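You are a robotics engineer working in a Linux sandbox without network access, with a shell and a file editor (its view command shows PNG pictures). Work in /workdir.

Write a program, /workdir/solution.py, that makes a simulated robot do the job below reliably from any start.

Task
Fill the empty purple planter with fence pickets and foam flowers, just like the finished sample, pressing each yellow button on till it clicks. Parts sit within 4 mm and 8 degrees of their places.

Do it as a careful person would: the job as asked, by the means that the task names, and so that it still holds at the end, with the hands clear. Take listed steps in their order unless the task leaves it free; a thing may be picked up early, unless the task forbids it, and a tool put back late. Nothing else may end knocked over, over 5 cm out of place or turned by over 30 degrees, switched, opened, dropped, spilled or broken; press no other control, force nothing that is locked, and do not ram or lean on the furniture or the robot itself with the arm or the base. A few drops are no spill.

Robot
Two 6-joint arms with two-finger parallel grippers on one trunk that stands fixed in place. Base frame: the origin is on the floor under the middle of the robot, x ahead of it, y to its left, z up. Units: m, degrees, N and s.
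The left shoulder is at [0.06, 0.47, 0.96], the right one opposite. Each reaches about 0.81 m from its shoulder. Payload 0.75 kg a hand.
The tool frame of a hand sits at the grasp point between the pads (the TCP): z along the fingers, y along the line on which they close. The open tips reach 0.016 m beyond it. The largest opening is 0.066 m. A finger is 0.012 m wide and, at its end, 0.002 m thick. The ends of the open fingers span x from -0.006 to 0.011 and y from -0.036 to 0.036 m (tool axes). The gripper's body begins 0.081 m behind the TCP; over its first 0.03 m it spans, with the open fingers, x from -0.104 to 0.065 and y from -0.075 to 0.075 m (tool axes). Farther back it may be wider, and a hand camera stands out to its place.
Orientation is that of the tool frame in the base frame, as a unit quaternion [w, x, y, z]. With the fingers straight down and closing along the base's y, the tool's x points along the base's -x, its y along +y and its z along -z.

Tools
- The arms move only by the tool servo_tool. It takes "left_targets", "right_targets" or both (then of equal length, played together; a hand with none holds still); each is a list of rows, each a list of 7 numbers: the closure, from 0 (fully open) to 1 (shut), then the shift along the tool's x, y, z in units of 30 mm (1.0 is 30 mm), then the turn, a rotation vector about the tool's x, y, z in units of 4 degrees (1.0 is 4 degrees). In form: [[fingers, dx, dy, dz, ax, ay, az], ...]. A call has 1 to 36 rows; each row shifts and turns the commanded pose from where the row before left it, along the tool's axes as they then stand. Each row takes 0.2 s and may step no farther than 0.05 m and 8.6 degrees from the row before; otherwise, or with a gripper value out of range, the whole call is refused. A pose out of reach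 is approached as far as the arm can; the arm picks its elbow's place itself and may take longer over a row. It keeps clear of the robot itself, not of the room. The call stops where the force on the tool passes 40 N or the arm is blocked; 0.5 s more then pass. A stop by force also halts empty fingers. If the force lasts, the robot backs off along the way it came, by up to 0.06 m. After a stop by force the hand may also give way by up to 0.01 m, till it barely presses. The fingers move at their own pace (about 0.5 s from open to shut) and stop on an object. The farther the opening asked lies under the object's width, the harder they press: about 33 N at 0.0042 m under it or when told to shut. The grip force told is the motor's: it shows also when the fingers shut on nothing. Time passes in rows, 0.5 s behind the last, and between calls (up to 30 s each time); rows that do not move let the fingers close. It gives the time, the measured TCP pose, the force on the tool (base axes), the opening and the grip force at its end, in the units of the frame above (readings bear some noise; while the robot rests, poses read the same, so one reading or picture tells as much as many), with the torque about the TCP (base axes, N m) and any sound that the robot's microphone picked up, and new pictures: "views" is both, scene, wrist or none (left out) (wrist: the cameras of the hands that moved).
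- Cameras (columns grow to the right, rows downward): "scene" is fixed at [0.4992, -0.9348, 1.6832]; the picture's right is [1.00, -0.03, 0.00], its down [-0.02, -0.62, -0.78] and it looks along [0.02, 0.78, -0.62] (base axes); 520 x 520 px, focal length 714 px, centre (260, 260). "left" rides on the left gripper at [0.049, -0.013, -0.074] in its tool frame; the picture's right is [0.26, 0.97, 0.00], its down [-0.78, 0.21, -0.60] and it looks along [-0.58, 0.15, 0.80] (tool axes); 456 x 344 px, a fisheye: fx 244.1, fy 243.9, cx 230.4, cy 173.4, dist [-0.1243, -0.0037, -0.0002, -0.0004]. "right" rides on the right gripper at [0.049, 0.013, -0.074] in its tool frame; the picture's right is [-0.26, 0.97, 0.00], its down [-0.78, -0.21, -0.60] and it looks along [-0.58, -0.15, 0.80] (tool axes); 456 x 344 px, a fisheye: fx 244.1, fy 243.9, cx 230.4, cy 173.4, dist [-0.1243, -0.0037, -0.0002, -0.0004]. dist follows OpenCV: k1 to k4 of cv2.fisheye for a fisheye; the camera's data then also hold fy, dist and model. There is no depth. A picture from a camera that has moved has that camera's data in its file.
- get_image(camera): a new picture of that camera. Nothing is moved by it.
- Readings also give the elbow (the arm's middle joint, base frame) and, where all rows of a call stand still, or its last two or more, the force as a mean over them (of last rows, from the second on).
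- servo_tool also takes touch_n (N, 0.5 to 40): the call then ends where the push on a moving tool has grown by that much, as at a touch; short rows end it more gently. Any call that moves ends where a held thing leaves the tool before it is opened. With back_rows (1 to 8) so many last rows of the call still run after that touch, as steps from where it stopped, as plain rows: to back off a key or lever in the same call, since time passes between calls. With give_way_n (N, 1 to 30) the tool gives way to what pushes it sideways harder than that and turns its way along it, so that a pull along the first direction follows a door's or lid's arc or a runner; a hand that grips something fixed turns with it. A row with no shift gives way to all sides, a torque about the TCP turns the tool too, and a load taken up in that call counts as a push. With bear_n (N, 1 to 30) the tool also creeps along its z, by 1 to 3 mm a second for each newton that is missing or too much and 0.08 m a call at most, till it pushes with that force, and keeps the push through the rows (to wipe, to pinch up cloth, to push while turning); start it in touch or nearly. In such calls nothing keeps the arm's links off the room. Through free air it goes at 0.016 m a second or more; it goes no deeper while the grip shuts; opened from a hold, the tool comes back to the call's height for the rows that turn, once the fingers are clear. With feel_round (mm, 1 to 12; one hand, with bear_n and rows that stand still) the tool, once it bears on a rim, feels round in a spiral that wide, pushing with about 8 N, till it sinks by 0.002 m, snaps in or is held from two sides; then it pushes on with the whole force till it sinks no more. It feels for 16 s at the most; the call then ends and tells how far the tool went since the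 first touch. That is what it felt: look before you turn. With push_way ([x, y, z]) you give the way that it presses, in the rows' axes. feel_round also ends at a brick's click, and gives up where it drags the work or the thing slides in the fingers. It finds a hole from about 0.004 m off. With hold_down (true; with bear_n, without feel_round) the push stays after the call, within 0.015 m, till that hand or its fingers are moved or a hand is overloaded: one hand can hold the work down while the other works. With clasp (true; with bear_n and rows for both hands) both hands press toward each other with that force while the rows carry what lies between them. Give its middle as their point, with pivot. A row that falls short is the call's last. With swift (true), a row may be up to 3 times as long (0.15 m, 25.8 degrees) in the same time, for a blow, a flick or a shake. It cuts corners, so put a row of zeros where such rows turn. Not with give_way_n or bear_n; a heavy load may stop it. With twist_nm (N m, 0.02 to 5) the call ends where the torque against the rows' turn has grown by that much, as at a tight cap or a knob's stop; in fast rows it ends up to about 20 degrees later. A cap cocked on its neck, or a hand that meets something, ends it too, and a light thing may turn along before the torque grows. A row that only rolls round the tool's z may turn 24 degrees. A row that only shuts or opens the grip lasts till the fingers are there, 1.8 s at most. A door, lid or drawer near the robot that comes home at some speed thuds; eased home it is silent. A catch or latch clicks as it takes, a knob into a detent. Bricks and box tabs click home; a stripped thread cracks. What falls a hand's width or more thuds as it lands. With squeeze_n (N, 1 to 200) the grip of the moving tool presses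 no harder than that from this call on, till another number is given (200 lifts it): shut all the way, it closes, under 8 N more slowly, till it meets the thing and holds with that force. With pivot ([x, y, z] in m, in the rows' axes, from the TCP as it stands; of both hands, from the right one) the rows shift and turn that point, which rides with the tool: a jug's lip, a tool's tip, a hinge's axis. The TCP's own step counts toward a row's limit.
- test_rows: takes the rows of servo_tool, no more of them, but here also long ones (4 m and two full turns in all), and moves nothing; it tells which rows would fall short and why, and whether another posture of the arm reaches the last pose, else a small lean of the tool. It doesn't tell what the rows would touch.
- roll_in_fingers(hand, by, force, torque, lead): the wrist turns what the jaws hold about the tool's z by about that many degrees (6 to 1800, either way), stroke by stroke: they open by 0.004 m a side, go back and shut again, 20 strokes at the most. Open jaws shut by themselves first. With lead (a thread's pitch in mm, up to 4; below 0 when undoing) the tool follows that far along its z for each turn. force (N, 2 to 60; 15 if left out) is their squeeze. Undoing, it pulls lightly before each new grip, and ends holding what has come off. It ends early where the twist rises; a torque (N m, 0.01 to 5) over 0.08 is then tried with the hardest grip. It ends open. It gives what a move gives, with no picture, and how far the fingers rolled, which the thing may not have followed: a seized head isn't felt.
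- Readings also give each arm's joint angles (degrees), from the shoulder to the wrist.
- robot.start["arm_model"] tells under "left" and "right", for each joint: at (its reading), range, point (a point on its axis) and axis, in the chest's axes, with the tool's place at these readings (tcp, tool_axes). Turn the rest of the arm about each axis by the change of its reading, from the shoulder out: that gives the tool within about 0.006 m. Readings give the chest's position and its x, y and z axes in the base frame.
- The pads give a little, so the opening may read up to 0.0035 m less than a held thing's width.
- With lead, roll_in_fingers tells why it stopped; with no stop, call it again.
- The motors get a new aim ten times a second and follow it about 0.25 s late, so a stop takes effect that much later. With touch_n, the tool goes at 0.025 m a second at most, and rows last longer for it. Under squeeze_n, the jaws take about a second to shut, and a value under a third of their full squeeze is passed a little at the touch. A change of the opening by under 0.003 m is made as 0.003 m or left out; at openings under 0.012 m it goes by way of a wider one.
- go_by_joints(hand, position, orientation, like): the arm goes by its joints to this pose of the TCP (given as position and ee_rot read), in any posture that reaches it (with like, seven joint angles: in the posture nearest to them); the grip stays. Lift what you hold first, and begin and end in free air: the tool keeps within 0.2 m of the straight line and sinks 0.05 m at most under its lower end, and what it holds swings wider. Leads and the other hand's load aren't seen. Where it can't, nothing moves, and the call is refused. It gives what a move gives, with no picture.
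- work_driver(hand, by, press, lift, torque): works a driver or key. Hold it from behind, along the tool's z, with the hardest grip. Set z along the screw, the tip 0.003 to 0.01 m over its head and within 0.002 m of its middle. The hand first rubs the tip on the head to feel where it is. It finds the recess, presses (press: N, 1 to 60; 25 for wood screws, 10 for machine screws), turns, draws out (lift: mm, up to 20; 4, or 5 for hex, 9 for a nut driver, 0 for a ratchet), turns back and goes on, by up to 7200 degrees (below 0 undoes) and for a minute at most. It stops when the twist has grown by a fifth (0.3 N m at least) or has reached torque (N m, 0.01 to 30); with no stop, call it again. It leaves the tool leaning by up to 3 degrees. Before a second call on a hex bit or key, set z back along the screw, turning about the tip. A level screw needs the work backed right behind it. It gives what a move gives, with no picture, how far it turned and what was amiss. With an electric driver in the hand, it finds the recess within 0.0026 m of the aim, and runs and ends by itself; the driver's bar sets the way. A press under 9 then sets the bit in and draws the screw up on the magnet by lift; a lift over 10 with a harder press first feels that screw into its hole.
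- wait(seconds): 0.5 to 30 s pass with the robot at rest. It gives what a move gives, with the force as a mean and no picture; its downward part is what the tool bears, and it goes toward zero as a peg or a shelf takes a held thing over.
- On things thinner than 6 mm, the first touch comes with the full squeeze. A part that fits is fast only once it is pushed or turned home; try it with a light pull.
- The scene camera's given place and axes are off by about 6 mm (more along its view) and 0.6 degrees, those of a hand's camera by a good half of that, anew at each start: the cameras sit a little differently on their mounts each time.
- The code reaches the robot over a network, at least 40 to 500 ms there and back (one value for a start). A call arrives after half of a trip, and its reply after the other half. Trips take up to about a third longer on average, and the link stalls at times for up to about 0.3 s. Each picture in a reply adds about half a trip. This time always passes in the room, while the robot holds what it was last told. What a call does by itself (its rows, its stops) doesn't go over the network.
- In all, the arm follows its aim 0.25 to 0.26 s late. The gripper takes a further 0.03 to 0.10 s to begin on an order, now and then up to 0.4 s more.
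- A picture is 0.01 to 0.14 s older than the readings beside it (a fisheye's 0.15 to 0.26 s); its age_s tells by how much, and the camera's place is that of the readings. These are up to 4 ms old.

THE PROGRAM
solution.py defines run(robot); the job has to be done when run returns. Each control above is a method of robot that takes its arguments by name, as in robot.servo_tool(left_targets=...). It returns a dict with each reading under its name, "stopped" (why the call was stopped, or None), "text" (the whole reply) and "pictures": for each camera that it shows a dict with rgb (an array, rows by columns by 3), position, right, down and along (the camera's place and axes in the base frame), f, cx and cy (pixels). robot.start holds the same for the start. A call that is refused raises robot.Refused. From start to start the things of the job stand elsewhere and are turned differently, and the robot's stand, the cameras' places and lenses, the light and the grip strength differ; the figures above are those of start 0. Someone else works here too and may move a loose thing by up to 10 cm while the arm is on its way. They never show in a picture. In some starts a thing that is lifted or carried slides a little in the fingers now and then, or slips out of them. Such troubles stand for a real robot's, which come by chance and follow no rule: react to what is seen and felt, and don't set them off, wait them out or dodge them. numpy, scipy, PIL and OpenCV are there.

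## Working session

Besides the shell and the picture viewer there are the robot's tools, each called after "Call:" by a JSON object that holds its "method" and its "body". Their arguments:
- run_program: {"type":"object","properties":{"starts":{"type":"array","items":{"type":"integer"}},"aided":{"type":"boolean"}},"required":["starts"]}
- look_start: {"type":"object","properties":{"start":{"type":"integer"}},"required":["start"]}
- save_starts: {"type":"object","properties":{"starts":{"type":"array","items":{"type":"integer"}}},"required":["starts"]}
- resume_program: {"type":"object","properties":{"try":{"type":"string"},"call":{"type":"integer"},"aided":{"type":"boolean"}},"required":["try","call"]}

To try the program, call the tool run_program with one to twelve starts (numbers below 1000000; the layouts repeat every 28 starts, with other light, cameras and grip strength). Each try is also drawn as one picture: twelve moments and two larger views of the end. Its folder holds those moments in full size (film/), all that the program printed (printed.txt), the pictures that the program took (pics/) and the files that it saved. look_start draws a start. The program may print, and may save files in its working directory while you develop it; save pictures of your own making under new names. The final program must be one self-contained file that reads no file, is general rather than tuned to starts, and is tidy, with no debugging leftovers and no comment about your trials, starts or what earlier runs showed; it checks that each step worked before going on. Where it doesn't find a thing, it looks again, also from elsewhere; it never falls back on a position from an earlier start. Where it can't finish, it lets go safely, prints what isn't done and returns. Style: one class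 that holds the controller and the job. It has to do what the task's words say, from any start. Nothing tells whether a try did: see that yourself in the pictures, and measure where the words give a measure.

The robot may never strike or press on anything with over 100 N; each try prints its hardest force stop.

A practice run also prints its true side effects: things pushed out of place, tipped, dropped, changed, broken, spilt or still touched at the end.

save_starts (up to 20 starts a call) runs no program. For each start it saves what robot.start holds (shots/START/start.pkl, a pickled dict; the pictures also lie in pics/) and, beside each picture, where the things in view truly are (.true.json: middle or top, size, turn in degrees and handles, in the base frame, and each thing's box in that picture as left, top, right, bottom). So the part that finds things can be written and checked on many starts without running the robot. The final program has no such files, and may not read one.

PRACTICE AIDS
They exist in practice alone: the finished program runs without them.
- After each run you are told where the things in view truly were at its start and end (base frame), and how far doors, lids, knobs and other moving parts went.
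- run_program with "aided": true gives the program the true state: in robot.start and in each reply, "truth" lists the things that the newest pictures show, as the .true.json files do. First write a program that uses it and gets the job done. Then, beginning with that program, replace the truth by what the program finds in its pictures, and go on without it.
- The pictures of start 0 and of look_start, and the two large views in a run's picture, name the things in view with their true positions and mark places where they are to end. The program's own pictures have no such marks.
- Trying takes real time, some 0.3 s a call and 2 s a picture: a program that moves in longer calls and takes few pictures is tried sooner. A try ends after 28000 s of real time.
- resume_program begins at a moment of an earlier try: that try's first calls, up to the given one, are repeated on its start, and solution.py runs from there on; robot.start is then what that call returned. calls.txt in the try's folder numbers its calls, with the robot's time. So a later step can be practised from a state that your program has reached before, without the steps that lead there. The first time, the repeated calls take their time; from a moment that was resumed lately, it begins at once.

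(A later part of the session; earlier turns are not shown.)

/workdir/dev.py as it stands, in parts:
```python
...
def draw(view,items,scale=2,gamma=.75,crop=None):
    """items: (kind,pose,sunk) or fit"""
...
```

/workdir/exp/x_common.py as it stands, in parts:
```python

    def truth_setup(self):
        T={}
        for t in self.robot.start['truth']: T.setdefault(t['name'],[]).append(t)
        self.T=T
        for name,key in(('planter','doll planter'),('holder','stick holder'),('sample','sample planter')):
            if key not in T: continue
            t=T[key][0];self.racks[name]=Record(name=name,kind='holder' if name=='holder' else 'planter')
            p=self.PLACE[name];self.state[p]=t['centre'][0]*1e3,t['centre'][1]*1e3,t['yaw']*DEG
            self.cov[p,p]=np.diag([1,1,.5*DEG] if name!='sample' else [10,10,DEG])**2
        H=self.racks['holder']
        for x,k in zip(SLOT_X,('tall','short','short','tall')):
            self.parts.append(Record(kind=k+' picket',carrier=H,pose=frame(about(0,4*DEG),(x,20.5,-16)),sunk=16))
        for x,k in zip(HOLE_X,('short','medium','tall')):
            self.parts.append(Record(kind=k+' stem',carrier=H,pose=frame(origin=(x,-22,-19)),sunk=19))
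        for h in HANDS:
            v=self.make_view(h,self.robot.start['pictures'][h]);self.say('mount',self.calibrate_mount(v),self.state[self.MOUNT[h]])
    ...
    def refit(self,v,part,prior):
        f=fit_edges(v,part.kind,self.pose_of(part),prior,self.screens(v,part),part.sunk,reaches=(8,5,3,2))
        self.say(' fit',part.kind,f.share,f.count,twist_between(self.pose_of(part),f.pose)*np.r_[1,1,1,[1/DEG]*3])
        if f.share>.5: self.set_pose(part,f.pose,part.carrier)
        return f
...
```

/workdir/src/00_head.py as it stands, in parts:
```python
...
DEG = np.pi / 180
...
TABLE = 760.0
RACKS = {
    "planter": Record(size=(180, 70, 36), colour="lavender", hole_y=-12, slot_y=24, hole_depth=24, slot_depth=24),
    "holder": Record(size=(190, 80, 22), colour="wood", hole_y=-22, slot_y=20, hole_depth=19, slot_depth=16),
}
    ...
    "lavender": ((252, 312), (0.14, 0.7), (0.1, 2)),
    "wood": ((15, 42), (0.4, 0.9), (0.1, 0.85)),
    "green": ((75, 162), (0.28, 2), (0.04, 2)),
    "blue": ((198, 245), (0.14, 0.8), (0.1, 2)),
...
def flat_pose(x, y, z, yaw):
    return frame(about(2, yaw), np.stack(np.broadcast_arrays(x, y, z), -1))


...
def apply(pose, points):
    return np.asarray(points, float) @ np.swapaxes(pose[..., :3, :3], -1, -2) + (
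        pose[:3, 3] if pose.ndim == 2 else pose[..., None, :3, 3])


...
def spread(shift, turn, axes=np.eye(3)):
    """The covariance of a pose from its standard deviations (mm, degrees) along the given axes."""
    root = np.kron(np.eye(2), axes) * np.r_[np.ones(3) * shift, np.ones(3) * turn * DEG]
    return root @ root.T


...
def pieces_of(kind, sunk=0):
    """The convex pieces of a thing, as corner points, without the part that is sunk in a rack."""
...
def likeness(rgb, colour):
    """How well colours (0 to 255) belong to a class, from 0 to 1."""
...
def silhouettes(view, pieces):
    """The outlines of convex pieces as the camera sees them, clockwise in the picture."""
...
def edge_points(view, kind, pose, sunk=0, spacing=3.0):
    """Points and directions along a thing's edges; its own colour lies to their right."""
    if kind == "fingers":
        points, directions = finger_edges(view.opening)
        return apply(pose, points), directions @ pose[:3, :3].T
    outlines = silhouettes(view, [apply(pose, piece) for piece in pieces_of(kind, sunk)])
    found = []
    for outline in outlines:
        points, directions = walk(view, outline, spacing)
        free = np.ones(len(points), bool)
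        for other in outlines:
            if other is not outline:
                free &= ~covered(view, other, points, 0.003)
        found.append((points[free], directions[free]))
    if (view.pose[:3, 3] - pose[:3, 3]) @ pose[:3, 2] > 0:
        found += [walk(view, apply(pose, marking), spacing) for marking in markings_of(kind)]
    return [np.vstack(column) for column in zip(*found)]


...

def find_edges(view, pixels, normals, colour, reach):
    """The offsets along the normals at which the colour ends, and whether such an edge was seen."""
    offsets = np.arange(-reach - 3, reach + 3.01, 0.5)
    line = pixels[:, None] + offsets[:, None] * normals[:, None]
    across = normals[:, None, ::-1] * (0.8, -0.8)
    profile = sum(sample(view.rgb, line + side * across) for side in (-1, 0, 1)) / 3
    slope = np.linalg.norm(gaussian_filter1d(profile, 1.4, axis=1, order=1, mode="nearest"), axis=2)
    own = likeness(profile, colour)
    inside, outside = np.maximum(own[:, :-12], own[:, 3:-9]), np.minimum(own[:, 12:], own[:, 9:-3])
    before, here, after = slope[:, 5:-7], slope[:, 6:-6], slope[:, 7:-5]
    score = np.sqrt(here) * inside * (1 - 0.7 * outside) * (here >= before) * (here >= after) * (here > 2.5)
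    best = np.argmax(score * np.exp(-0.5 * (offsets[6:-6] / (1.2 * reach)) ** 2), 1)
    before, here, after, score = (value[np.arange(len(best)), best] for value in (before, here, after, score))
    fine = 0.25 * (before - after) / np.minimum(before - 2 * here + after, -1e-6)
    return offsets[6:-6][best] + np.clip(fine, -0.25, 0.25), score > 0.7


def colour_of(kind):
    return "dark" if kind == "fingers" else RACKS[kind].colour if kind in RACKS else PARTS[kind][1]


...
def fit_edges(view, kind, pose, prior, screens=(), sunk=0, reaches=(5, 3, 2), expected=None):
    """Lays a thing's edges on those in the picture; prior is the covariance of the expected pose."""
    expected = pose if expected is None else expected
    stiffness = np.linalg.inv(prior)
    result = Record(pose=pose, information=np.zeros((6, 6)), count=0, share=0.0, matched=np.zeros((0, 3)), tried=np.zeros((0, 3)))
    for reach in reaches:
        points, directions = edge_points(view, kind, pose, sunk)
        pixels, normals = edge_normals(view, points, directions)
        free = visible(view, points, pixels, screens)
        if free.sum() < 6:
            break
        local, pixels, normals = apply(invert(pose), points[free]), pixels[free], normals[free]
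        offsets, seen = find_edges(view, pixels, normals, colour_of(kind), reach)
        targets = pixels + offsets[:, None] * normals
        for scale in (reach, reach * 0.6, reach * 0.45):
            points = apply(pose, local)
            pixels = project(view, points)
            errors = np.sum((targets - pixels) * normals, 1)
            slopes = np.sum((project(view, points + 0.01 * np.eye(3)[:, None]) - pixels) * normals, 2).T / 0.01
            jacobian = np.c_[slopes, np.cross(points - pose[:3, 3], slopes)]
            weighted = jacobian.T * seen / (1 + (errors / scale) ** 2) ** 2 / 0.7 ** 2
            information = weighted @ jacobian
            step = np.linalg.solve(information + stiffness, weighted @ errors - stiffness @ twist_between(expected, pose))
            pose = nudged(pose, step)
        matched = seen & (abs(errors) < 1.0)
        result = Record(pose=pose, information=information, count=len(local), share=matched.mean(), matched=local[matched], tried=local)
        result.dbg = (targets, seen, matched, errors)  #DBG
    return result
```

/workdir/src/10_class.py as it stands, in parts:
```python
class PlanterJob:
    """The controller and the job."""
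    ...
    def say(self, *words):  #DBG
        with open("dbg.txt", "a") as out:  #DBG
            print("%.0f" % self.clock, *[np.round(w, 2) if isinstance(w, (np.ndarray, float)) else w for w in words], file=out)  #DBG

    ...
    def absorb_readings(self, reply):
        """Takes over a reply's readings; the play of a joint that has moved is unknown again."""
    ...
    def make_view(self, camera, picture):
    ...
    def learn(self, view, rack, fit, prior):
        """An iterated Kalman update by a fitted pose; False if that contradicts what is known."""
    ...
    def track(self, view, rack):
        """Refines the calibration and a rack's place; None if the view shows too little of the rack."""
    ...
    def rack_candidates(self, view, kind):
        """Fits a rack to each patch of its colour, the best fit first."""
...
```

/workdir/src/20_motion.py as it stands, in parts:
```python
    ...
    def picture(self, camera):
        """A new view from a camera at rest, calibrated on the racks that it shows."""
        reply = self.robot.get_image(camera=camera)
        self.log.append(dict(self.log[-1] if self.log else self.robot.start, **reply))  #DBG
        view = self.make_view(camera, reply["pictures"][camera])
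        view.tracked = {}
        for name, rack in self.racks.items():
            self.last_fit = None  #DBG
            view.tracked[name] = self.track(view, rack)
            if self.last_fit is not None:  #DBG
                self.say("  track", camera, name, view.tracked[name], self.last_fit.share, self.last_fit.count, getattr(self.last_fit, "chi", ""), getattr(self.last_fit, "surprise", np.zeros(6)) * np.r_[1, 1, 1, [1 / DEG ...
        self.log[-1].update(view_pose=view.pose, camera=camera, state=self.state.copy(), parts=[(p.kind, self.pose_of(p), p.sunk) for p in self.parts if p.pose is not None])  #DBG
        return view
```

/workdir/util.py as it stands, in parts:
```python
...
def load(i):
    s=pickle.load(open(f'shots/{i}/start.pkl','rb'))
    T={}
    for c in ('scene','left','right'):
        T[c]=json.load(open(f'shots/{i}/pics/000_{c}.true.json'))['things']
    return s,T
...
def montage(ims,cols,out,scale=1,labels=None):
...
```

Call:
{"method": "run_program", "body": {"starts": [4], "aided": true}}

```text
start 4: the program ran to its end; ended at 223 s after 161 calls; force stops 0; side effects: none; picture: runs/008_start4/film.png
truly, at the start (base frame, m): doll planter middle [0.386, 0.08, 0.778], turned -95.0 degrees; short fence picket middle [0.481, -0.157, 0.816], turned -83.0 degrees; tall fence picket middle [0.485, -0.202, 0.828], turned -83.0 degrees; tall fence picket middle [0.469, -0.068, 0.828], turned -83.0 degrees; short fence picket middle [0.475, -0.113, 0.816], turned -83.0 degrees; medium flower stem middle [0.439, -0.14, 0.81], turned -83.0 degrees; foam blossom middle [0.281, 0.08, 0.764], turned 162.0 degrees; tall flower stem middle [0.446, -0.194, 0.823], turned -83.0 degrees; foam blossom middle [0.438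, 0.245, 0.764], turned 155.0 degrees; short flower stem middle [0.433, -0.085, 0.799], turned -83.0 degrees; foam blossom middle [0.239, 0.204, 0.764], turned 71.0 degrees; flower button middle [0.311, -0.043, 0.766], turned -44.0 degrees; flower button middle [0.499, 0.181, 0.766], turned 103.0 degrees; flower button middle [0.371, -0.066, 0.766], turned 89.0 degrees; stick holder middle [0.461, -0.137, 0.771], turned -83.0 degrees; sample planter middle [0.437, 0.4, 0.829], turned -97.0 degrees
truly, at the end (base frame, m): doll planter middle [0.389, 0.079, 0.778], turned -95.0 degrees; short fence picket middle [0.497, -0.146, 0.816], turned -83.0 degrees; tall fence picket middle [0.42, -0.029, 0.762], turned -21.0 degrees; tall fence picket middle [0.483, -0.057, 0.828], turned -83.0 degrees; short fence picket middle [0.335, 0.054, 0.787], turned 104.0 degrees; medium flower stem middle [0.46, -0.127, 0.811], turned -81.0 degrees; foam blossom middle [0.281, 0.08, 0.764], turned 162.0 degrees; tall flower stem middle [0.467, -0.186, 0.823], turned -84.0 degrees; foam blossom middle [0.438, 0.245, 0.764], turned 155.0 degrees; short flower stem middle [0.452, -0.074, 0.799], turned -83.0 degrees; foam blossom middle [0.239, 0.204, 0.764], turned 71.0 degrees; flower button middle [0.311, -0.043, 0.766], turned -44.0 degrees; flower button middle [0.499, 0.181, 0.766], turned 103.0 degrees; flower button middle [0.371, -0.066, 0.766], turned 89.0 degrees; stick holder middle [0.48, -0.126, 0.771], turned -83.0 degrees; glue dish middle [0.57, 0.105, 0.771], turned -90.0 degrees
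truly, parts that move: glue gun trigger slides from 0 (shut) to 10 (open) mm: -0 at the start, -0 to -0 on the way, -0 at the end; right desk drawer slides from 0 (shut) to 320 (open) mm: 0 at the start, 0 to 0 on the way, 0 at the end; punch catch drawer slides from 0 (shut) to 62 (open) mm: 0 at the start, 0 to 0 on the way, 0 at the end
```

```bash
cd /workdir; cat runs/008_start4/printed.txt | tail -5; grep -v "settle" runs/008_start4/dbg.txt | cut -c1-260 | head -120
```

```text
0 mount True [ 0.7  -0.2  -3.59 -0.01 -0.   -0.  ]
0 mount True [ 1.48 -2.39  0.02 -0.   -0.    0.  ]
6   track right planter True 0.63 89 16.33 [ 10.14  31.98 -30.33  -0.5   -0.88  -1.47]
6   track right holder False 0.47 83  [0. 0. 0. 0. 0. 0.]
6   track right sample None 0.0 0  [0. 0. 0. 0. 0. 0.]
6 refind [np.float64(0.6864406779661016)] False
9   track right planter True 0.56 61 7.64 [-1.34  3.5  -2.7  -0.34  2.51 -0.59]
9   track right holder False 0.38 82  [0. 0. 0. 0. 0. 0.]
9   track right sample False 0.34 113  [0. 0. 0. 0. 0. 0.]
9 refind [np.float64(0.46153846153846156)] False
13   track right planter False 0.18 103  [0. 0. 0. 0. 0. 0.]
13   track right holder False 0.1 102  [0. 0. 0. 0. 0. 0.]
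13 refind [np.float64(0.6814814814814815)] False
13 offsets [-2.55 -5.21  1.01 -0.17  3.36 -4.37]
17   track right planter False 0.08 237  [0. 0. 0. 0. 0. 0.]
17   track right holder False 0.06 50  [0. 0. 0. 0. 0. 0.]
17   track right sample False 0.07 125  [0. 0. 0. 0. 0. 0.]
17 refind [np.float64(0.5478927203065134)] False
20   track right planter False 0.09 238  [0. 0. 0. 0. 0. 0.]
20   track right holder None 0.0 24  [0. 0. 0. 0. 0. 0.]
20   track right sample False 0.12 133  [0. 0. 0. 0. 0. 0.]
20 refind [np.float64(0.36475409836065575)] False
25   track right planter False 0.06 279  [0. 0. 0. 0. 0. 0.]
25   track right holder False 0.06 69  [0. 0. 0. 0. 0. 0.]
25   track right sample None 0.0 6  [0. 0. 0. 0. 0. 0.]
25 refind [] []
25 offsets [-2.58 -5.21  1.03 -0.17  3.35 -4.37]
25 dist [710.95 670.48 630.62 591.5 ]
25 q [ 25.49  25.06  85.76  20.42  60.48 -81.  ]
31   track right planter None 0.13 30  [0. 0. 0. 0. 0. 0.]
31   track right holder False 0.01 78  [0. 0. 0. 0. 0. 0.]
31   track right sample False 0.15 114  [0. 0. 0. 0. 0. 0.]
31  fit tall picket 0.33 73 [ 0.23  0.1   0.02 -3.28  0.44 -2.18]
35   track right planter None 0.12 24  [0. 0. 0. 0. 0. 0.]
35   track right holder False 0.04 83  [0. 0. 0. 0. 0. 0.]
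35   track right sample False 0.12 114  [0. 0. 0. 0. 0. 0.]
35  fit tall picket 0.25 67 [ 0.35  0.   -0.01  0.28  0.47 -4.06]
38   track right planter None 0.2 35  [0. 0. 0. 0. 0. 0.]
38   track right holder False 0.1 80  [0. 0. 0. 0. 0. 0.]
38   track right sample False 0.21 102  [0. 0. 0. 0. 0. 0.]
40 opening 0.0 [-10.48  -4.72   2.02]
40 inhand [ 1.27  0.66  1.37  0.19  0.3  -0.05]
42 opening 0.0 [-0.46 -0.62 -7.87]
42   track right planter None 0.0 0  [0. 0. 0. 0. 0. 0.]
42   track right holder False 0.04 50  [0. 0. 0. 0. 0. 0.]
42   track right sample None 0.0 0  [0. 0. 0. 0. 0. 0.]
42   truth [('short fence picket', [0.479, -0.158, 0.816], -84.0, 4, [0.766, 0.866]), ('tall fence picket', [0.481, -0.201, 0.865], -86.0, 5, [0.802, 0.927]), ('tall fence picket', [0.469, -0.069, 0.828], -84.0, 4, [0.766, 0.891]), ('short fence picket', [0.47
47   track right planter False 0.09 201  [0. 0. 0. 0. 0. 0.]
47   track right sample None 0.0 0  [0. 0. 0. 0. 0. 0.]
47  fit tall picket 0.47 77 [ 1.84 -1.16 -0.2  -2.34 -2.41  0.39]
53   track right planter False 0.08 191  [0. 0. 0. 0. 0. 0.]
53   track right sample None 0.0 0  [0. 0. 0. 0. 0. 0.]
53  fit tall picket 0.39 77 [ 4.09 -1.89 -0.16 -3.15 -3.47  0.88]
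58   track right planter False 0.04 184  [0. 0. 0. 0. 0. 0.]
58   track right sample None 0.0 0  [0. 0. 0. 0. 0. 0.]
58   track scene planter True 0.78 141 1.6 [ 2.89 -5.16  3.16  0.17  0.81  0.12]
58   track scene holder False 0.51 53  [0. 0. 0. 0. 0. 0.]
58   track scene sample False 0.15 215  [0. 0. 0. 0. 0. 0.]
58 foot [-0.51 -0.9   6.73] [-16.2 -23.6  -1.8]
60    >> stopped in row 3 (right hand): the force on the tool changed by as much as was asked; the commanded pose now lies on the row's line, as far along as the tool got
60 foot [-0.42 -0.22  1.6 ] [-0.2  0.2 -2.2]
60   track right planter False 0.03 194  [0. 0. 0. 0. 0. 0.]
60   track right sample None 0.0 0  [0. 0. 0. 0. 0. 0.]
82    >> the right tool went since the first touch: [0.0007, -0.0001, 0.0]
82 foot [-10.48   3.21 -47.85] [1.3  2.32 9.81] cmd [-3.01 -4.91 32.24 -0.05  0.   -0.  ]
82   track right planter False 0.25 190  [0. 0. 0. 0. 0. 0.]
82   track right sample None 0.0 0  [0. 0. 0. 0. 0. 0.]
82   track right planter False 0.27 186  [0. 0. 0. 0. 0. 0.]
82   track right sample None 0.0 0  [0. 0. 0. 0. 0. 0.]
82   truth [('doll planter', [0.386, 0.08, 0.778], -95.0, 0, [0.76, 0.796]), ('short fence picket', [0.479, -0.158, 0.816], -84.0, 4, [0.766, 0.866]), ('tall fence picket', [0.398, -0.026, 0.798], 85.0, 126, [0.753, 0.843]), ('tall fence picket', [0.469, -0.06
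86   track right planter False 0.22 196  [0. 0. 0. 0. 0. 0.]
86   track right sample False 0.03 71  [0. 0. 0. 0. 0. 0.]
86  fit tall picket 0.08 119 [-1.06 -0.02  0.79  1.41  0.02 -4.02]
86   truth [('doll planter', [0.386, 0.08, 0.778], -95.0, 0, [0.76, 0.796]), ('short fence picket', [0.479, -0.158, 0.816], -84.0, 4, [0.766, 0.866]), ('tall fence picket', [0.398, -0.026, 0.798], 85.0, 126, [0.753, 0.842]), ('tall fence picket', [0.469, -0.06
86 q [ 34.32  32.21  76.93   7.92  62.93 -66.15]
91   track right planter None 0.0 9  [0. 0. 0. 0. 0. 0.]
91   track right holder False 0.11 103  [0. 0. 0. 0. 0. 0.]
91   track right sample False 0.15 88  [0. 0. 0. 0. 0. 0.]
91  fit short picket 0.0 57 [0. 0. 0. 0. 0. 0.]
96   track right planter None 0.19 26  [0. 0. 0. 0. 0. 0.]
96   track right holder False 0.1 96  [0. 0. 0. 0. 0. 0.]
96   track right sample False 0.16 75  [0. 0. 0. 0. 0. 0.]
96  fit short picket 0.0 82 [0. 0. 0. 0. 0. 0.]
102   track right planter None 0.0 26  [0. 0. 0. 0. 0. 0.]
102   track right holder False 0.1 98  [0. 0. 0. 0. 0. 0.]
102   track right sample False 0.19 72  [0. 0. 0. 0. 0. 0.]
104 opening 3.0 [-1.21 -0.86  4.89]
104 inhand [  5.88  15.3  -17.67  -2.85   1.49   1.12]
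106 opening 3.0 [ 4.3   3.16 -7.52]
106   track right planter None 0.0 0  [0. 0. 0. 0. 0. 0.]
106   track right holder False 0.54 48  [0. 0. 0. 0. 0. 0.]
106   track right sample None 0.17 30  [0. 0. 0. 0. 0. 0.]
106   truth [('short fence picket', [0.485, -0.152, 0.816], -82.0, 9, [0.766, 0.865]), ('tall fence picket', [0.398, -0.026, 0.798], 85.0, 126, [0.753, 0.842]), ('tall fence picket', [0.471, -0.064, 0.828], -82.0, 9, [0.766, 0.89]), ('short fence picket', [0.4
111   track right planter False 0.2 175  [0. 0. 0. 0. 0. 0.]
111   track right holder False 0.0 47  [0. 0. 0. 0. 0. 0.]
111   track right sample None 0.42 31  [0. 0. 0. 0. 0. 0.]
111  fit short picket 0.05 63 [-0.69  1.04  0.14 -1.46 -0.93 -0.18]
117   track right planter False 0.15 192  [0. 0. 0. 0. 0. 0.]
117   track right holder False 0.0 44  [0. 0. 0. 0. 0. 0.]
117   track right sample None 0.0 0  [0. 0. 0. 0. 0. 0.]
117  fit short picket 0.03 63 [-0.63  0.95  0.15 -1.44 -0.9  -0.19]
123   track right planter False 0.14 190  [0. 0. 0. 0. 0. 0.]
123   track right holder False 0.0 43  [0. 0. 0. 0. 0. 0.]
123   track right sample None 0.0 0  [0. 0. 0. 0. 0. 0.]
123   track scene planter True 0.73 131 0.8 [-0.49 -0.89 -0.74  0.04  0.49 -0.02]
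123   track scene holder True 0.63 59 15.53 [-8.46 -0.49 -3.7  -0.31 -0.31  0.47]
123   track scene sample False 0.36 209  [0. 0. 0. 0. 0. 0.]
123 foot [-12.98   8.95 -11.23] [15.2 23.1  1.2]
125    >> stopped in row 1 (right hand): the force on the tool changed by as much as was asked; the commanded pose now lies on the row's line, as far along as the tool got
125 foot [-13.41   9.87 -11.11] [-3.6 -4.  -0.6]
125   track right planter False 0.12 190  [0. 0. 0. 0. 0. 0.]
125   track right holder False 0.0 42  [0. 0. 0. 0. 0. 0.]
125   track right sample None 0.0 0  [0. 0. 0. 0. 0. 0.]
126    >> stopped in row 1 (right hand): the force on the tool changed by as much as was asked; the commanded pose now lies on the row's line, as far along as the tool got
126 foot [-13.25  10.16 -11.18] [ -9.1 -12.4  -1.6]
126   track right planter False 0.15 189  [0. 0. 0. 0. 0. 0.]
126   track right holder False 0.0 42  [0. 0. 0. 0. 0. 0.]
126   track right sample None 0.0 0  [0. 0. 0. 0. 0. 0.]
126   truth [('doll planter', [0.386, 0.08, 0.778], -95.0, 0, [0.76, 0.796]), ('short fence picket', [0.494, -0.146, 0.816], -83.0, 9, [0.766, 0.865]), ('tall fence picket', [0.4, -0.027, 0.798], 99.0, 125, [0.753, 0.842]), ('tall fence picket', [0.481, -0.058
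130   track right planter False 0.04 167  [0. 0. 0. 0. 0. 0.]
```

```bash
cd /workdir; cat > show.py <<'EOF'
"""show.py run t0 t1 [cols scale overlay cams]"""
from dev import *
run=glob.glob('runs/%s*'%sys.argv[1])[0];t0,t1=float(sys.argv[2]),float(sys.argv[3])
opt=dict(a.split('=') for a in sys.argv[4:])
L=pickle.load(open(run+'/log.pkl','rb'));ims=[];lab=[]
for n,o in enumerate(L):
    if 'view_pose' not in o or not t0<=o['t']<=t1: continue
    c=o['camera']
    if c[0] not in opt.get('cam','lrs'): continue
    p=o['pictures'][c]
    v=Record(camera=c,rgb=p['rgb'].astype(np.float32),focal=np.array([p['f'],p.get('fy',p['f'])]),centre=np.array([p['cx'],p['cy']]),dist=p.get('dist') if c!='scene' else None,pose=o['view_pose'])
    its=[]
    if opt.get('o','1')=='1':
        its=list(o['parts'])
        for name,k in(('planter','planter'),('holder','holder'),('sample','planter')):
            x,y,a=o['state'][PlanterJob.PLACE[name]];its.append((k,flat_pose(x,y,TABLE+RACKS[k].size[2],a),0))
    crop=[float(x) for x in opt['crop'].split(',')] if 'crop' in opt else None
    ims.append(draw(v,its,int(opt.get('s',1)),crop=crop));lab.append('%d t%.0f'%(n,o['t']))
k=int(opt.get('every',1));ims=ims[::k][:int(opt.get('n',12))];lab=lab[::k]
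util.montage(ims,int(opt.get('c',4)),'v/a.png',labels=lab);print(len(ims))
EOF
python3 show.py 008 0 84 every=1 n=16 cam=r
```

```text
16
```

View /workdir/v/a.png

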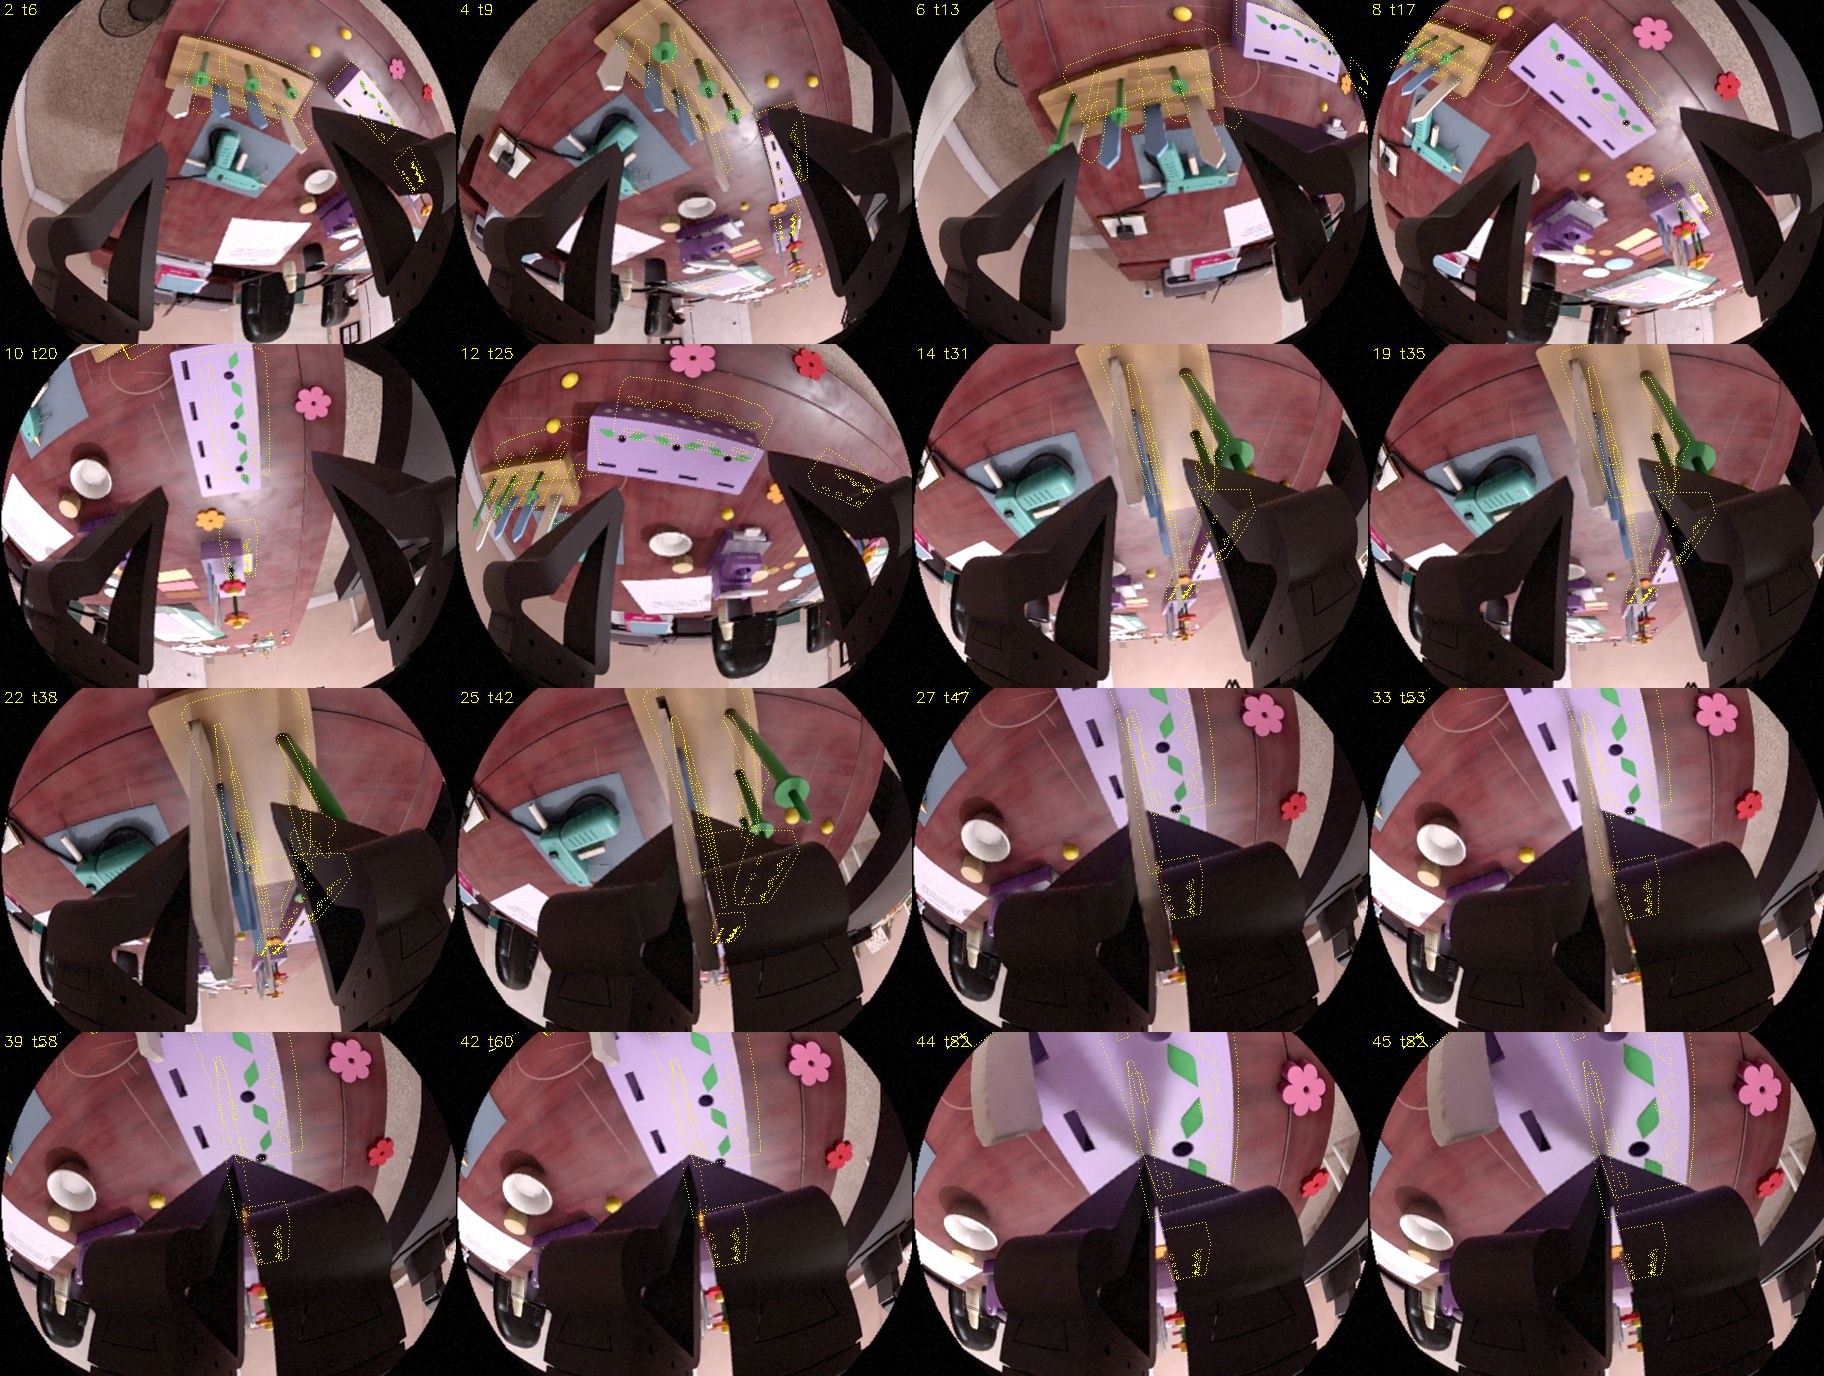

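```bash
cd /workdir; cat > t2.py <<'EOF'
from dev import *
exec(open('exp/x_common.py').read().split('def run')[0].replace('\n    def truth_setup','class X(PlanterJob):\n    def truth_setup',1))
s,T=util.load(4);s['truth']=T['scene']+T['left']+T['right']
L=pickle.load(open('runs/008_start4/log.pkl','rb'))
j=X(Record(start=s));j.truth_setup();ims=[]
for n in (8,10,12,2,4,6,14,19,22):
    o=L[n];j.absorb_readings(o);v=j.make_view('right',o['pictures']['right']);its=[]
    if n==8:
        F=j.rack_candidates(v,'planter');print([(f.share,f.count) for f in F],j.learn(v,j.racks['planter'],F[0],F[0].prior),F[0].chi)
    for name in('planter','holder'):
        j.last_fit=None;r=j.track(v,j.racks[name]);f=j.last_fit
        if f: j.say(n,name,r,f.share,f.count,getattr(f,'chi',''),getattr(f,'surprise',np.zeros(6))*np.r_[1,1,1,[1/DEG]*3]);its.append(f)
    print(j.state[6:12]/DEG)
    if n in(2,4,6,14):
      for p in j.parts:
        f=j.refit(v,p,spread((1,1,.3),(3,3,3)));its.append(f)
    ims.append(draw(v,its,2))
util.montage([ims[i] for i in(0,3,5,6)],2,'v/a.png')
EOF
python3 t2.py
```

```text
mount True [ 0.7  -0.2  -3.59 -0.01 -0.   -0.  ]
mount True [ 1.48 -2.39  0.02 -0.   -0.    0.  ]
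[(np.float64(0.7562724014336918), 279), (np.float64(0.4785714285714286), 140), (np.float64(0.29577464788732394), 142)] False 206.45743704269125
8 planter False 0.75 280 189.77 [  2.19   3.83 -14.23   0.23  -9.27  -2.94]
8 holder True 1.0 43 5.57 [ 12.23  -3.5  -31.44   0.2    0.63  -2.52]
[ 2.17 -2.94  0.06 -0.75  2.72 -0.38]
10 planter False 0.18 245  [0. 0. 0. 0. 0. 0.]
10 holder None 1.0 32  [0. 0. 0. 0. 0. 0.]
[ 2.17 -2.94  0.06 -0.75  2.72 -0.38]
12 planter False 0.43 279  [0. 0. 0. 0. 0. 0.]
12 holder True 0.67 61 25.79 [-8.39 -5.95  2.86  1.99  0.21 -0.24]
[ 3.79 -2.55  1.54 -3.53  1.06  0.69]
2 planter False 0.29 56  [0. 0. 0. 0. 0. 0.]
2 holder True 0.79 95 31.22 [-7.97  1.72  7.79  1.88  1.11  1.83]
[ 4.08 -1.27  1.   -4.58  0.75  1.62]
 fit tall picket 0.85 41 [-3.39  1.61 -0.07 -2.1  -3.15 -1.16]
 fit short picket 0.92 26 [-1.96  1.43 -0.04 -2.37 -3.75  0.14]
 fit short picket 0.76 29 [-1.42  0.39 -0.05 -2.57 -3.58 -0.38]
 fit tall picket 0.71 28 [-0.41 -0.87  0.01 -2.42 -2.47 -0.7 ]
 fit short stem 0.53 15 [-0.81  0.15 -0.02 -1.27 -7.51  0.07]
 fit medium stem 0.59 22 [-0.58  0.3  -0.01 -2.32 -5.44  0.01]
 fit tall stem 0.73 26 [-0.12 -0.15 -0.   -2.26 -4.3   0.06]
4 planter False 0.17 84  [0. 0. 0. 0. 0. 0.]
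4 holder False 0.25 101  [0. 0. 0. 0. 0. 0.]
[ 4.08 -1.27  1.   -4.58  0.75  1.62]
 fit tall picket 0.36 61 [-3.99  1.45  0.03 -5.57  3.96  6.44]
 fit short picket 0.15 41 [-0.88  0.17 -0.02 -0.12 -1.59  1.14]
 fit short picket 0.17 36 [-0.42  0.07 -0.01 -0.58 -4.87 -1.17]
 fit tall picket 0.6 43 [-3.96  4.56 -0.09 -1.27 -2.25  3.23]
 fit short stem 0.27 26 [-0.87  0.15 -0.   -1.37 -7.28  0.05]
 fit medium stem 0.1 31 [ 0.06 -0.    0.    0.21  0.73 -0.09]
 fit tall stem 0.16 32 [-0.08 -0.05 -0.    0.77 -1.22 -0.04]
6 planter False 0.1 188  [0. 0. 0. 0. 0. 0.]
6 holder False 0.75 100 72.23 [ 9.39 -0.11 -6.51 -1.56  0.75  0.82]
[ 4.08 -1.27  1.   -4.58  0.75  1.62]
 fit tall picket 0.39 61 [-0.61  2.35  0.02 -3.89  3.66  0.12]
 fit short picket 0.73 45 [ 0.06  4.78  0.01 -0.95  3.77  1.01]
 fit short picket 0.64 36 [1.25 3.16 0.04 0.11 4.4  1.42]
 fit tall picket 0.62 24 [ 1.95  1.51  0.09  1.22  3.33 -0.17]
 fit short stem 0.5 22 [ 0.09  1.04  0.02 -8.17  1.12 -1.08]
 fit medium stem 0.59 34 [ 0.22  0.98  0.02 -2.76  1.86 -0.41]
 fit tall stem 0.82 38 [1.2  1.58 0.01 0.34 1.93 0.08]
14 planter False 0.11 75  [0. 0. 0. 0. 0. 0.]
14 holder False 0.07 46  [0. 0. 0. 0. 0. 0.]
[ 4.08 -1.27  1.   -4.58  0.75  1.62]
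 fit tall picket 0.26 86 [-2.   -0.14 -0.02  0.43 -0.17 -3.57]
 fit short picket 0.0 73 [0. 0. 0. 0. 0. 0.]
 fit short picket 0.0 28 [0. 0. 0. 0. 0. 0.]
 fit tall picket 0.05 92 [ 0.06 -0.01  0.   -0.74 -0.83  1.91]
 fit short stem 0.0 11 [0. 0. 0. 0. 0. 0.]
 fit medium stem 0.0 23 [0. 0. 0. 0. 0. 0.]
 fit tall stem 0.0 79 [ 0.  0.  0.  0. -0. -0.]
19 planter False 0.13 70  [0. 0. 0. 0. 0. 0.]
19 holder False 0.08 53  [0. 0. 0. 0. 0. 0.]
[ 4.08 -1.27  1.   -4.58  0.75  1.62]
22 planter False 0.15 80  [0. 0. 0. 0. 0. 0.]
22 holder False 0.08 61  [0. 0. 0. 0. 0. 0.]
[ 4.08 -1.27  1.   -4.58  0.75  1.62]
```

View /workdir/v/a.png

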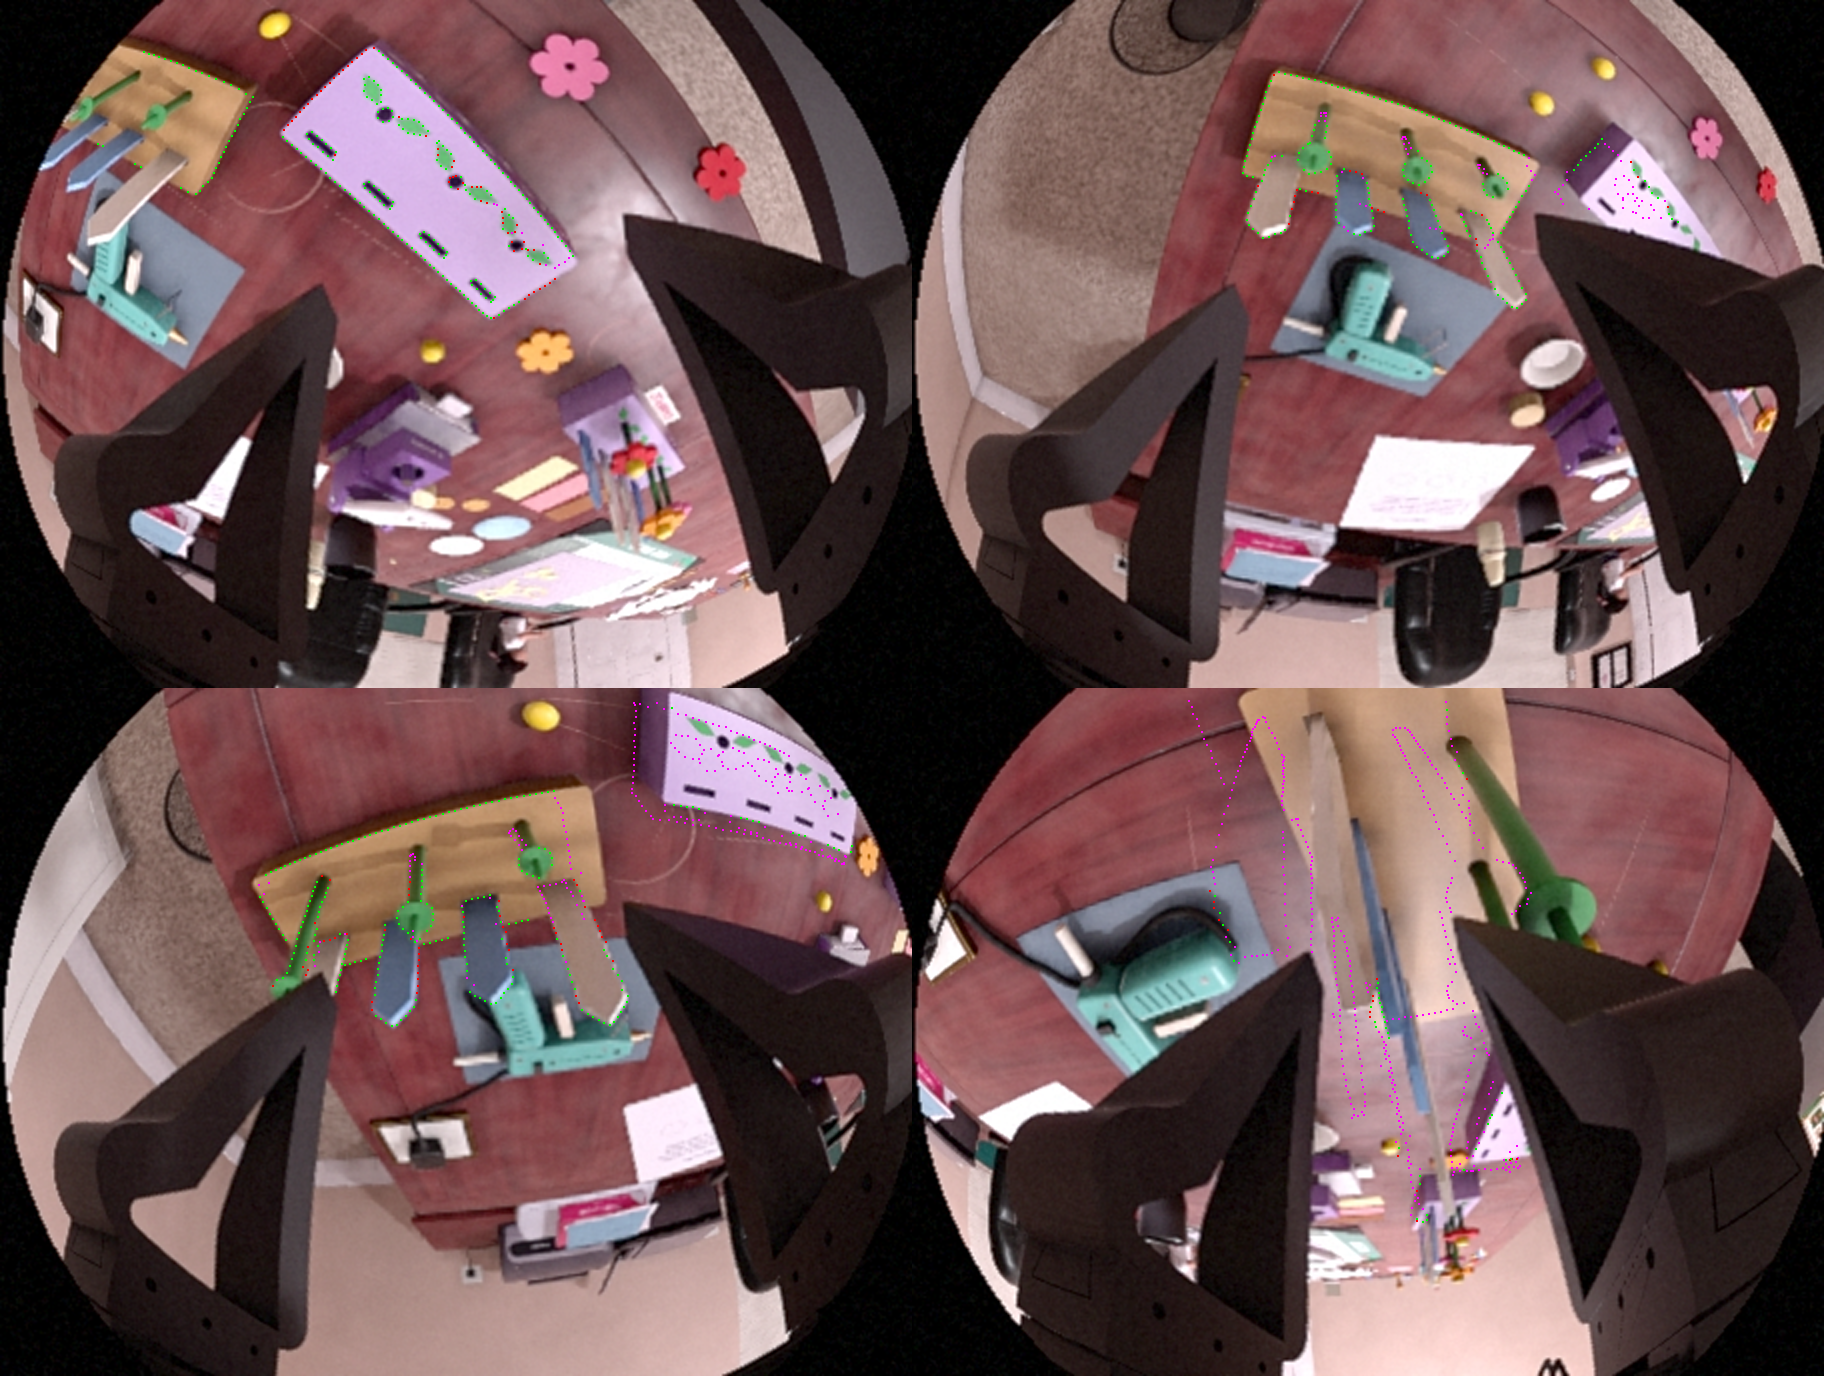

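```bash
cd /workdir; python3 - <<'EOF'
s=open('src/00_head.py').read()
s=s.replace('''    outlines = silhouettes(view, [apply(pose, piece) for piece in pieces_of(kind, sunk)])
    found = []
''','''    pieces = [piece[piece[:, 2] == 0] if kind in RACKS else piece for piece in pieces_of(kind, sunk)]
    outlines, found = silhouettes(view, [apply(pose, piece) for piece in pieces]), []
''')
s=s.replace('''def find_edges(view, pixels, normals, colour, reach):''','''def find_edges(view, pixels, normals, kind, reach):''')
s=s.replace('''    own = likeness(profile, colour)
''','''    own, brightness = likeness(profile, colour_of(kind)), profile.sum(2) + 1
''')
s=s.replace('''    before, here, after = slope[:, 5:-7]''','''    if kind in RACKS:  # a rack's top ends at its darker side faces as well
        outside = outside * np.minimum(brightness[:, 10:-2] / brightness[:, 2:-10], 1) ** 4
    before, here, after = slope[:, 5:-7]''')
s=s.replace("find_edges(view, pixels, normals, colour_of(kind), reach)","find_edges(view, pixels, normals, kind, reach)")
s=s.replace('"green": ((75, 162)','"green": ((56, 162)').replace('"wood": ((15, 42), (0.4, 0.9), (0.1, 0.85))','"wood": ((15, 42), (0.36, 0.9), (0.1, 2))')
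open('src/00_head.py','w').write(s)
EOF
python3 t2.py
```

```text
mount True [ 0.7  -0.2  -3.59 -0.01 -0.   -0.  ]
mount True [ 1.48 -2.39  0.02 -0.   -0.    0.  ]
[(np.float64(1.0), 282), (np.float64(0.6335877862595419), 131), (np.float64(0.2781954887218045), 133)] True 1.5596964698005835
8 planter True 1.0 282 0.06 [ 0.02  0.01 -0.09  0.05 -0.11  0.01]
8 holder True 0.9 42 9.95 [-1.55  4.1  -1.04  0.01 -0.08 -0.35]
[-0.34 -0.22  0.14 -0.06  0.68 -2.41]
10 planter True 0.99 282 2.99 [ 1.23 -0.14  1.32 -0.2  -0.33 -0.19]
10 holder None 0.93 27  [0. 0. 0. 0. 0. 0.]
[-0.31 -0.19  0.18 -0.09  0.76 -2.42]
12 planter True 1.0 306 1.17 [-0.57 -0.57 -0.94 -0.04  0.12  0.13]
12 holder False 0.92 60 91.46 [-2.16  5.17  1.66 -1.96 -0.07 -1.45]
[-0.26 -0.07 -0.08 -0.22  0.92 -2.32]
2 planter True 0.95 74 3.11 [-1.57  0.77  2.36  0.58  0.1  -0.13]
2 holder False 0.97 94 57.22 [ 0.07 -5.29  0.69 -0.04 -0.24 -0.22]
[-0.21 -0.07 -0.02 -0.34  0.8  -2.13]
 fit tall picket 0.9 41 [ 1.8  -1.85 -0.03  1.87 -0.3  -2.19]
 fit short picket 0.97 30 [ 0.79 -2.11 -0.04  2.68 -0.17 -1.4 ]
 fit short picket 0.85 27 [ 0.01 -2.59 -0.04  2.34 -0.12 -1.26]
 fit tall picket 0.71 35 [ 0.43 -1.98  0.01  2.06 -0.26 -0.61]
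 fit short stem 0.65 17 [ 0.24 -0.68 -0.03  4.95  0.12  0.02]
 fit medium stem 0.67 21 [ 0.38 -0.79 -0.02  3.31 -0.03 -0.21]
 fit tall stem 0.74 27 [ 0.64 -3.4  -0.01  1.22 -0.24 -0.07]
4 planter True 0.98 58 1.23 [ 0.69  0.49  0.8   0.36  0.01 -0.17]
4 holder False 0.7 92 46.38 [ 0.17 -5.47  0.71 -0.17 -0.16 -0.37]
[-0.18 -0.04 -0.06 -0.42  0.83 -2.08]
 fit tall picket 0.36 55 [ 0.58  0.05  0.01 -0.4   0.33 -5.12]
 fit short picket 0.85 41 [-0.27 -0.59 -0.04 -0.31  0.22 -0.73]
 fit short picket 0.89 38 [ 0.14 -1.23 -0.03 -0.47  0.29 -2.12]
 fit tall picket 0.96 46 [-0.46 -2.22 -0.04 -1.08  0.34 -1.26]
 fit short stem 0.78 23 [ 0.25 -0.15 -0.02 -0.05 -0.2  -0.33]
 fit medium stem 0.74 31 [ 0.56 -0.17 -0.03  0.   -0.41 -0.2 ]
 fit tall stem 0.91 34 [-0.   -0.45 -0.03 -0.28 -0.12  0.19]
6 planter True 0.99 147 1.07 [-0.94 -0.29 -0.06  0.15  0.13 -0.02]
6 holder False 1.0 110 63.18 [-0.14 -5.    0.2  -0.13 -0.16 -0.29]
[-0.16  0.09 -0.31 -0.48  1.02 -2.03]
 fit tall picket 0.68 59 [ 0.37 -1.87  0.03 -0.93 -0.58 -0.42]
 fit short picket 0.76 45 [-0.51 -1.83 -0.03 -1.82 -0.3   0.28]
 fit short picket 0.97 35 [-0.31 -0.77 -0.01 -1.39 -0.17  1.02]
 fit tall picket 0.91 23 [-0.12 -0.33 -0.01  0.12  0.33  2.46]
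 fit short stem 0.65 23 [ 0.12 -0.75 -0.02 -1.16 -0.94 -0.03]
 fit medium stem 0.72 36 [-0.48 -2.08 -0.01 -1.96 -0.33 -0.36]
 fit tall stem 0.82 40 [-0.5  -0.86 -0.01 -0.77  0.35  0.29]
14 planter None 0.89 38  [0. 0. 0. 0. 0. 0.]
14 holder False 0.51 61  [0. 0. 0. 0. 0. 0.]
[-0.16  0.09 -0.31 -0.48  1.02 -2.03]
 fit tall picket 0.7 33 [ 0.5   0.16  0.08 -2.2   0.64  1.38]
 fit short picket 0.62 47 [ 1.34  0.07  0.04  0.19  0.59 -6.83]
 fit short picket 0.66 38 [ 1.78  0.12  0.06 -0.57 -0.28  5.52]
 fit tall picket 0.85 100 [ 0.67  0.67  0.03 -0.55  0.05 -1.5 ]
 fit short stem 0.0 0 [0. 0. 0. 0. 0. 0.]
 fit medium stem 0.87 23 [ 0.42 -0.37 -0.06  0.5   1.63 -0.27]
 fit tall stem 0.68 76 [ 0.44  0.69 -0.01  0.4   0.23 -1.66]
19 planter None 0.94 33  [0. 0. 0. 0. 0. 0.]
19 holder False 0.54 63  [0. 0. 0. 0. 0. 0.]
[-0.16  0.09 -0.31 -0.48  1.02 -2.03]
22 planter True 0.95 40 2.81 [ 2.19  0.6   1.04  0.21  0.02 -0.31]
22 holder False 0.47 76  [0. 0. 0. 0. 0. 0.]
[-0.12  0.07 -0.26 -0.57  1.02 -2.03]
```

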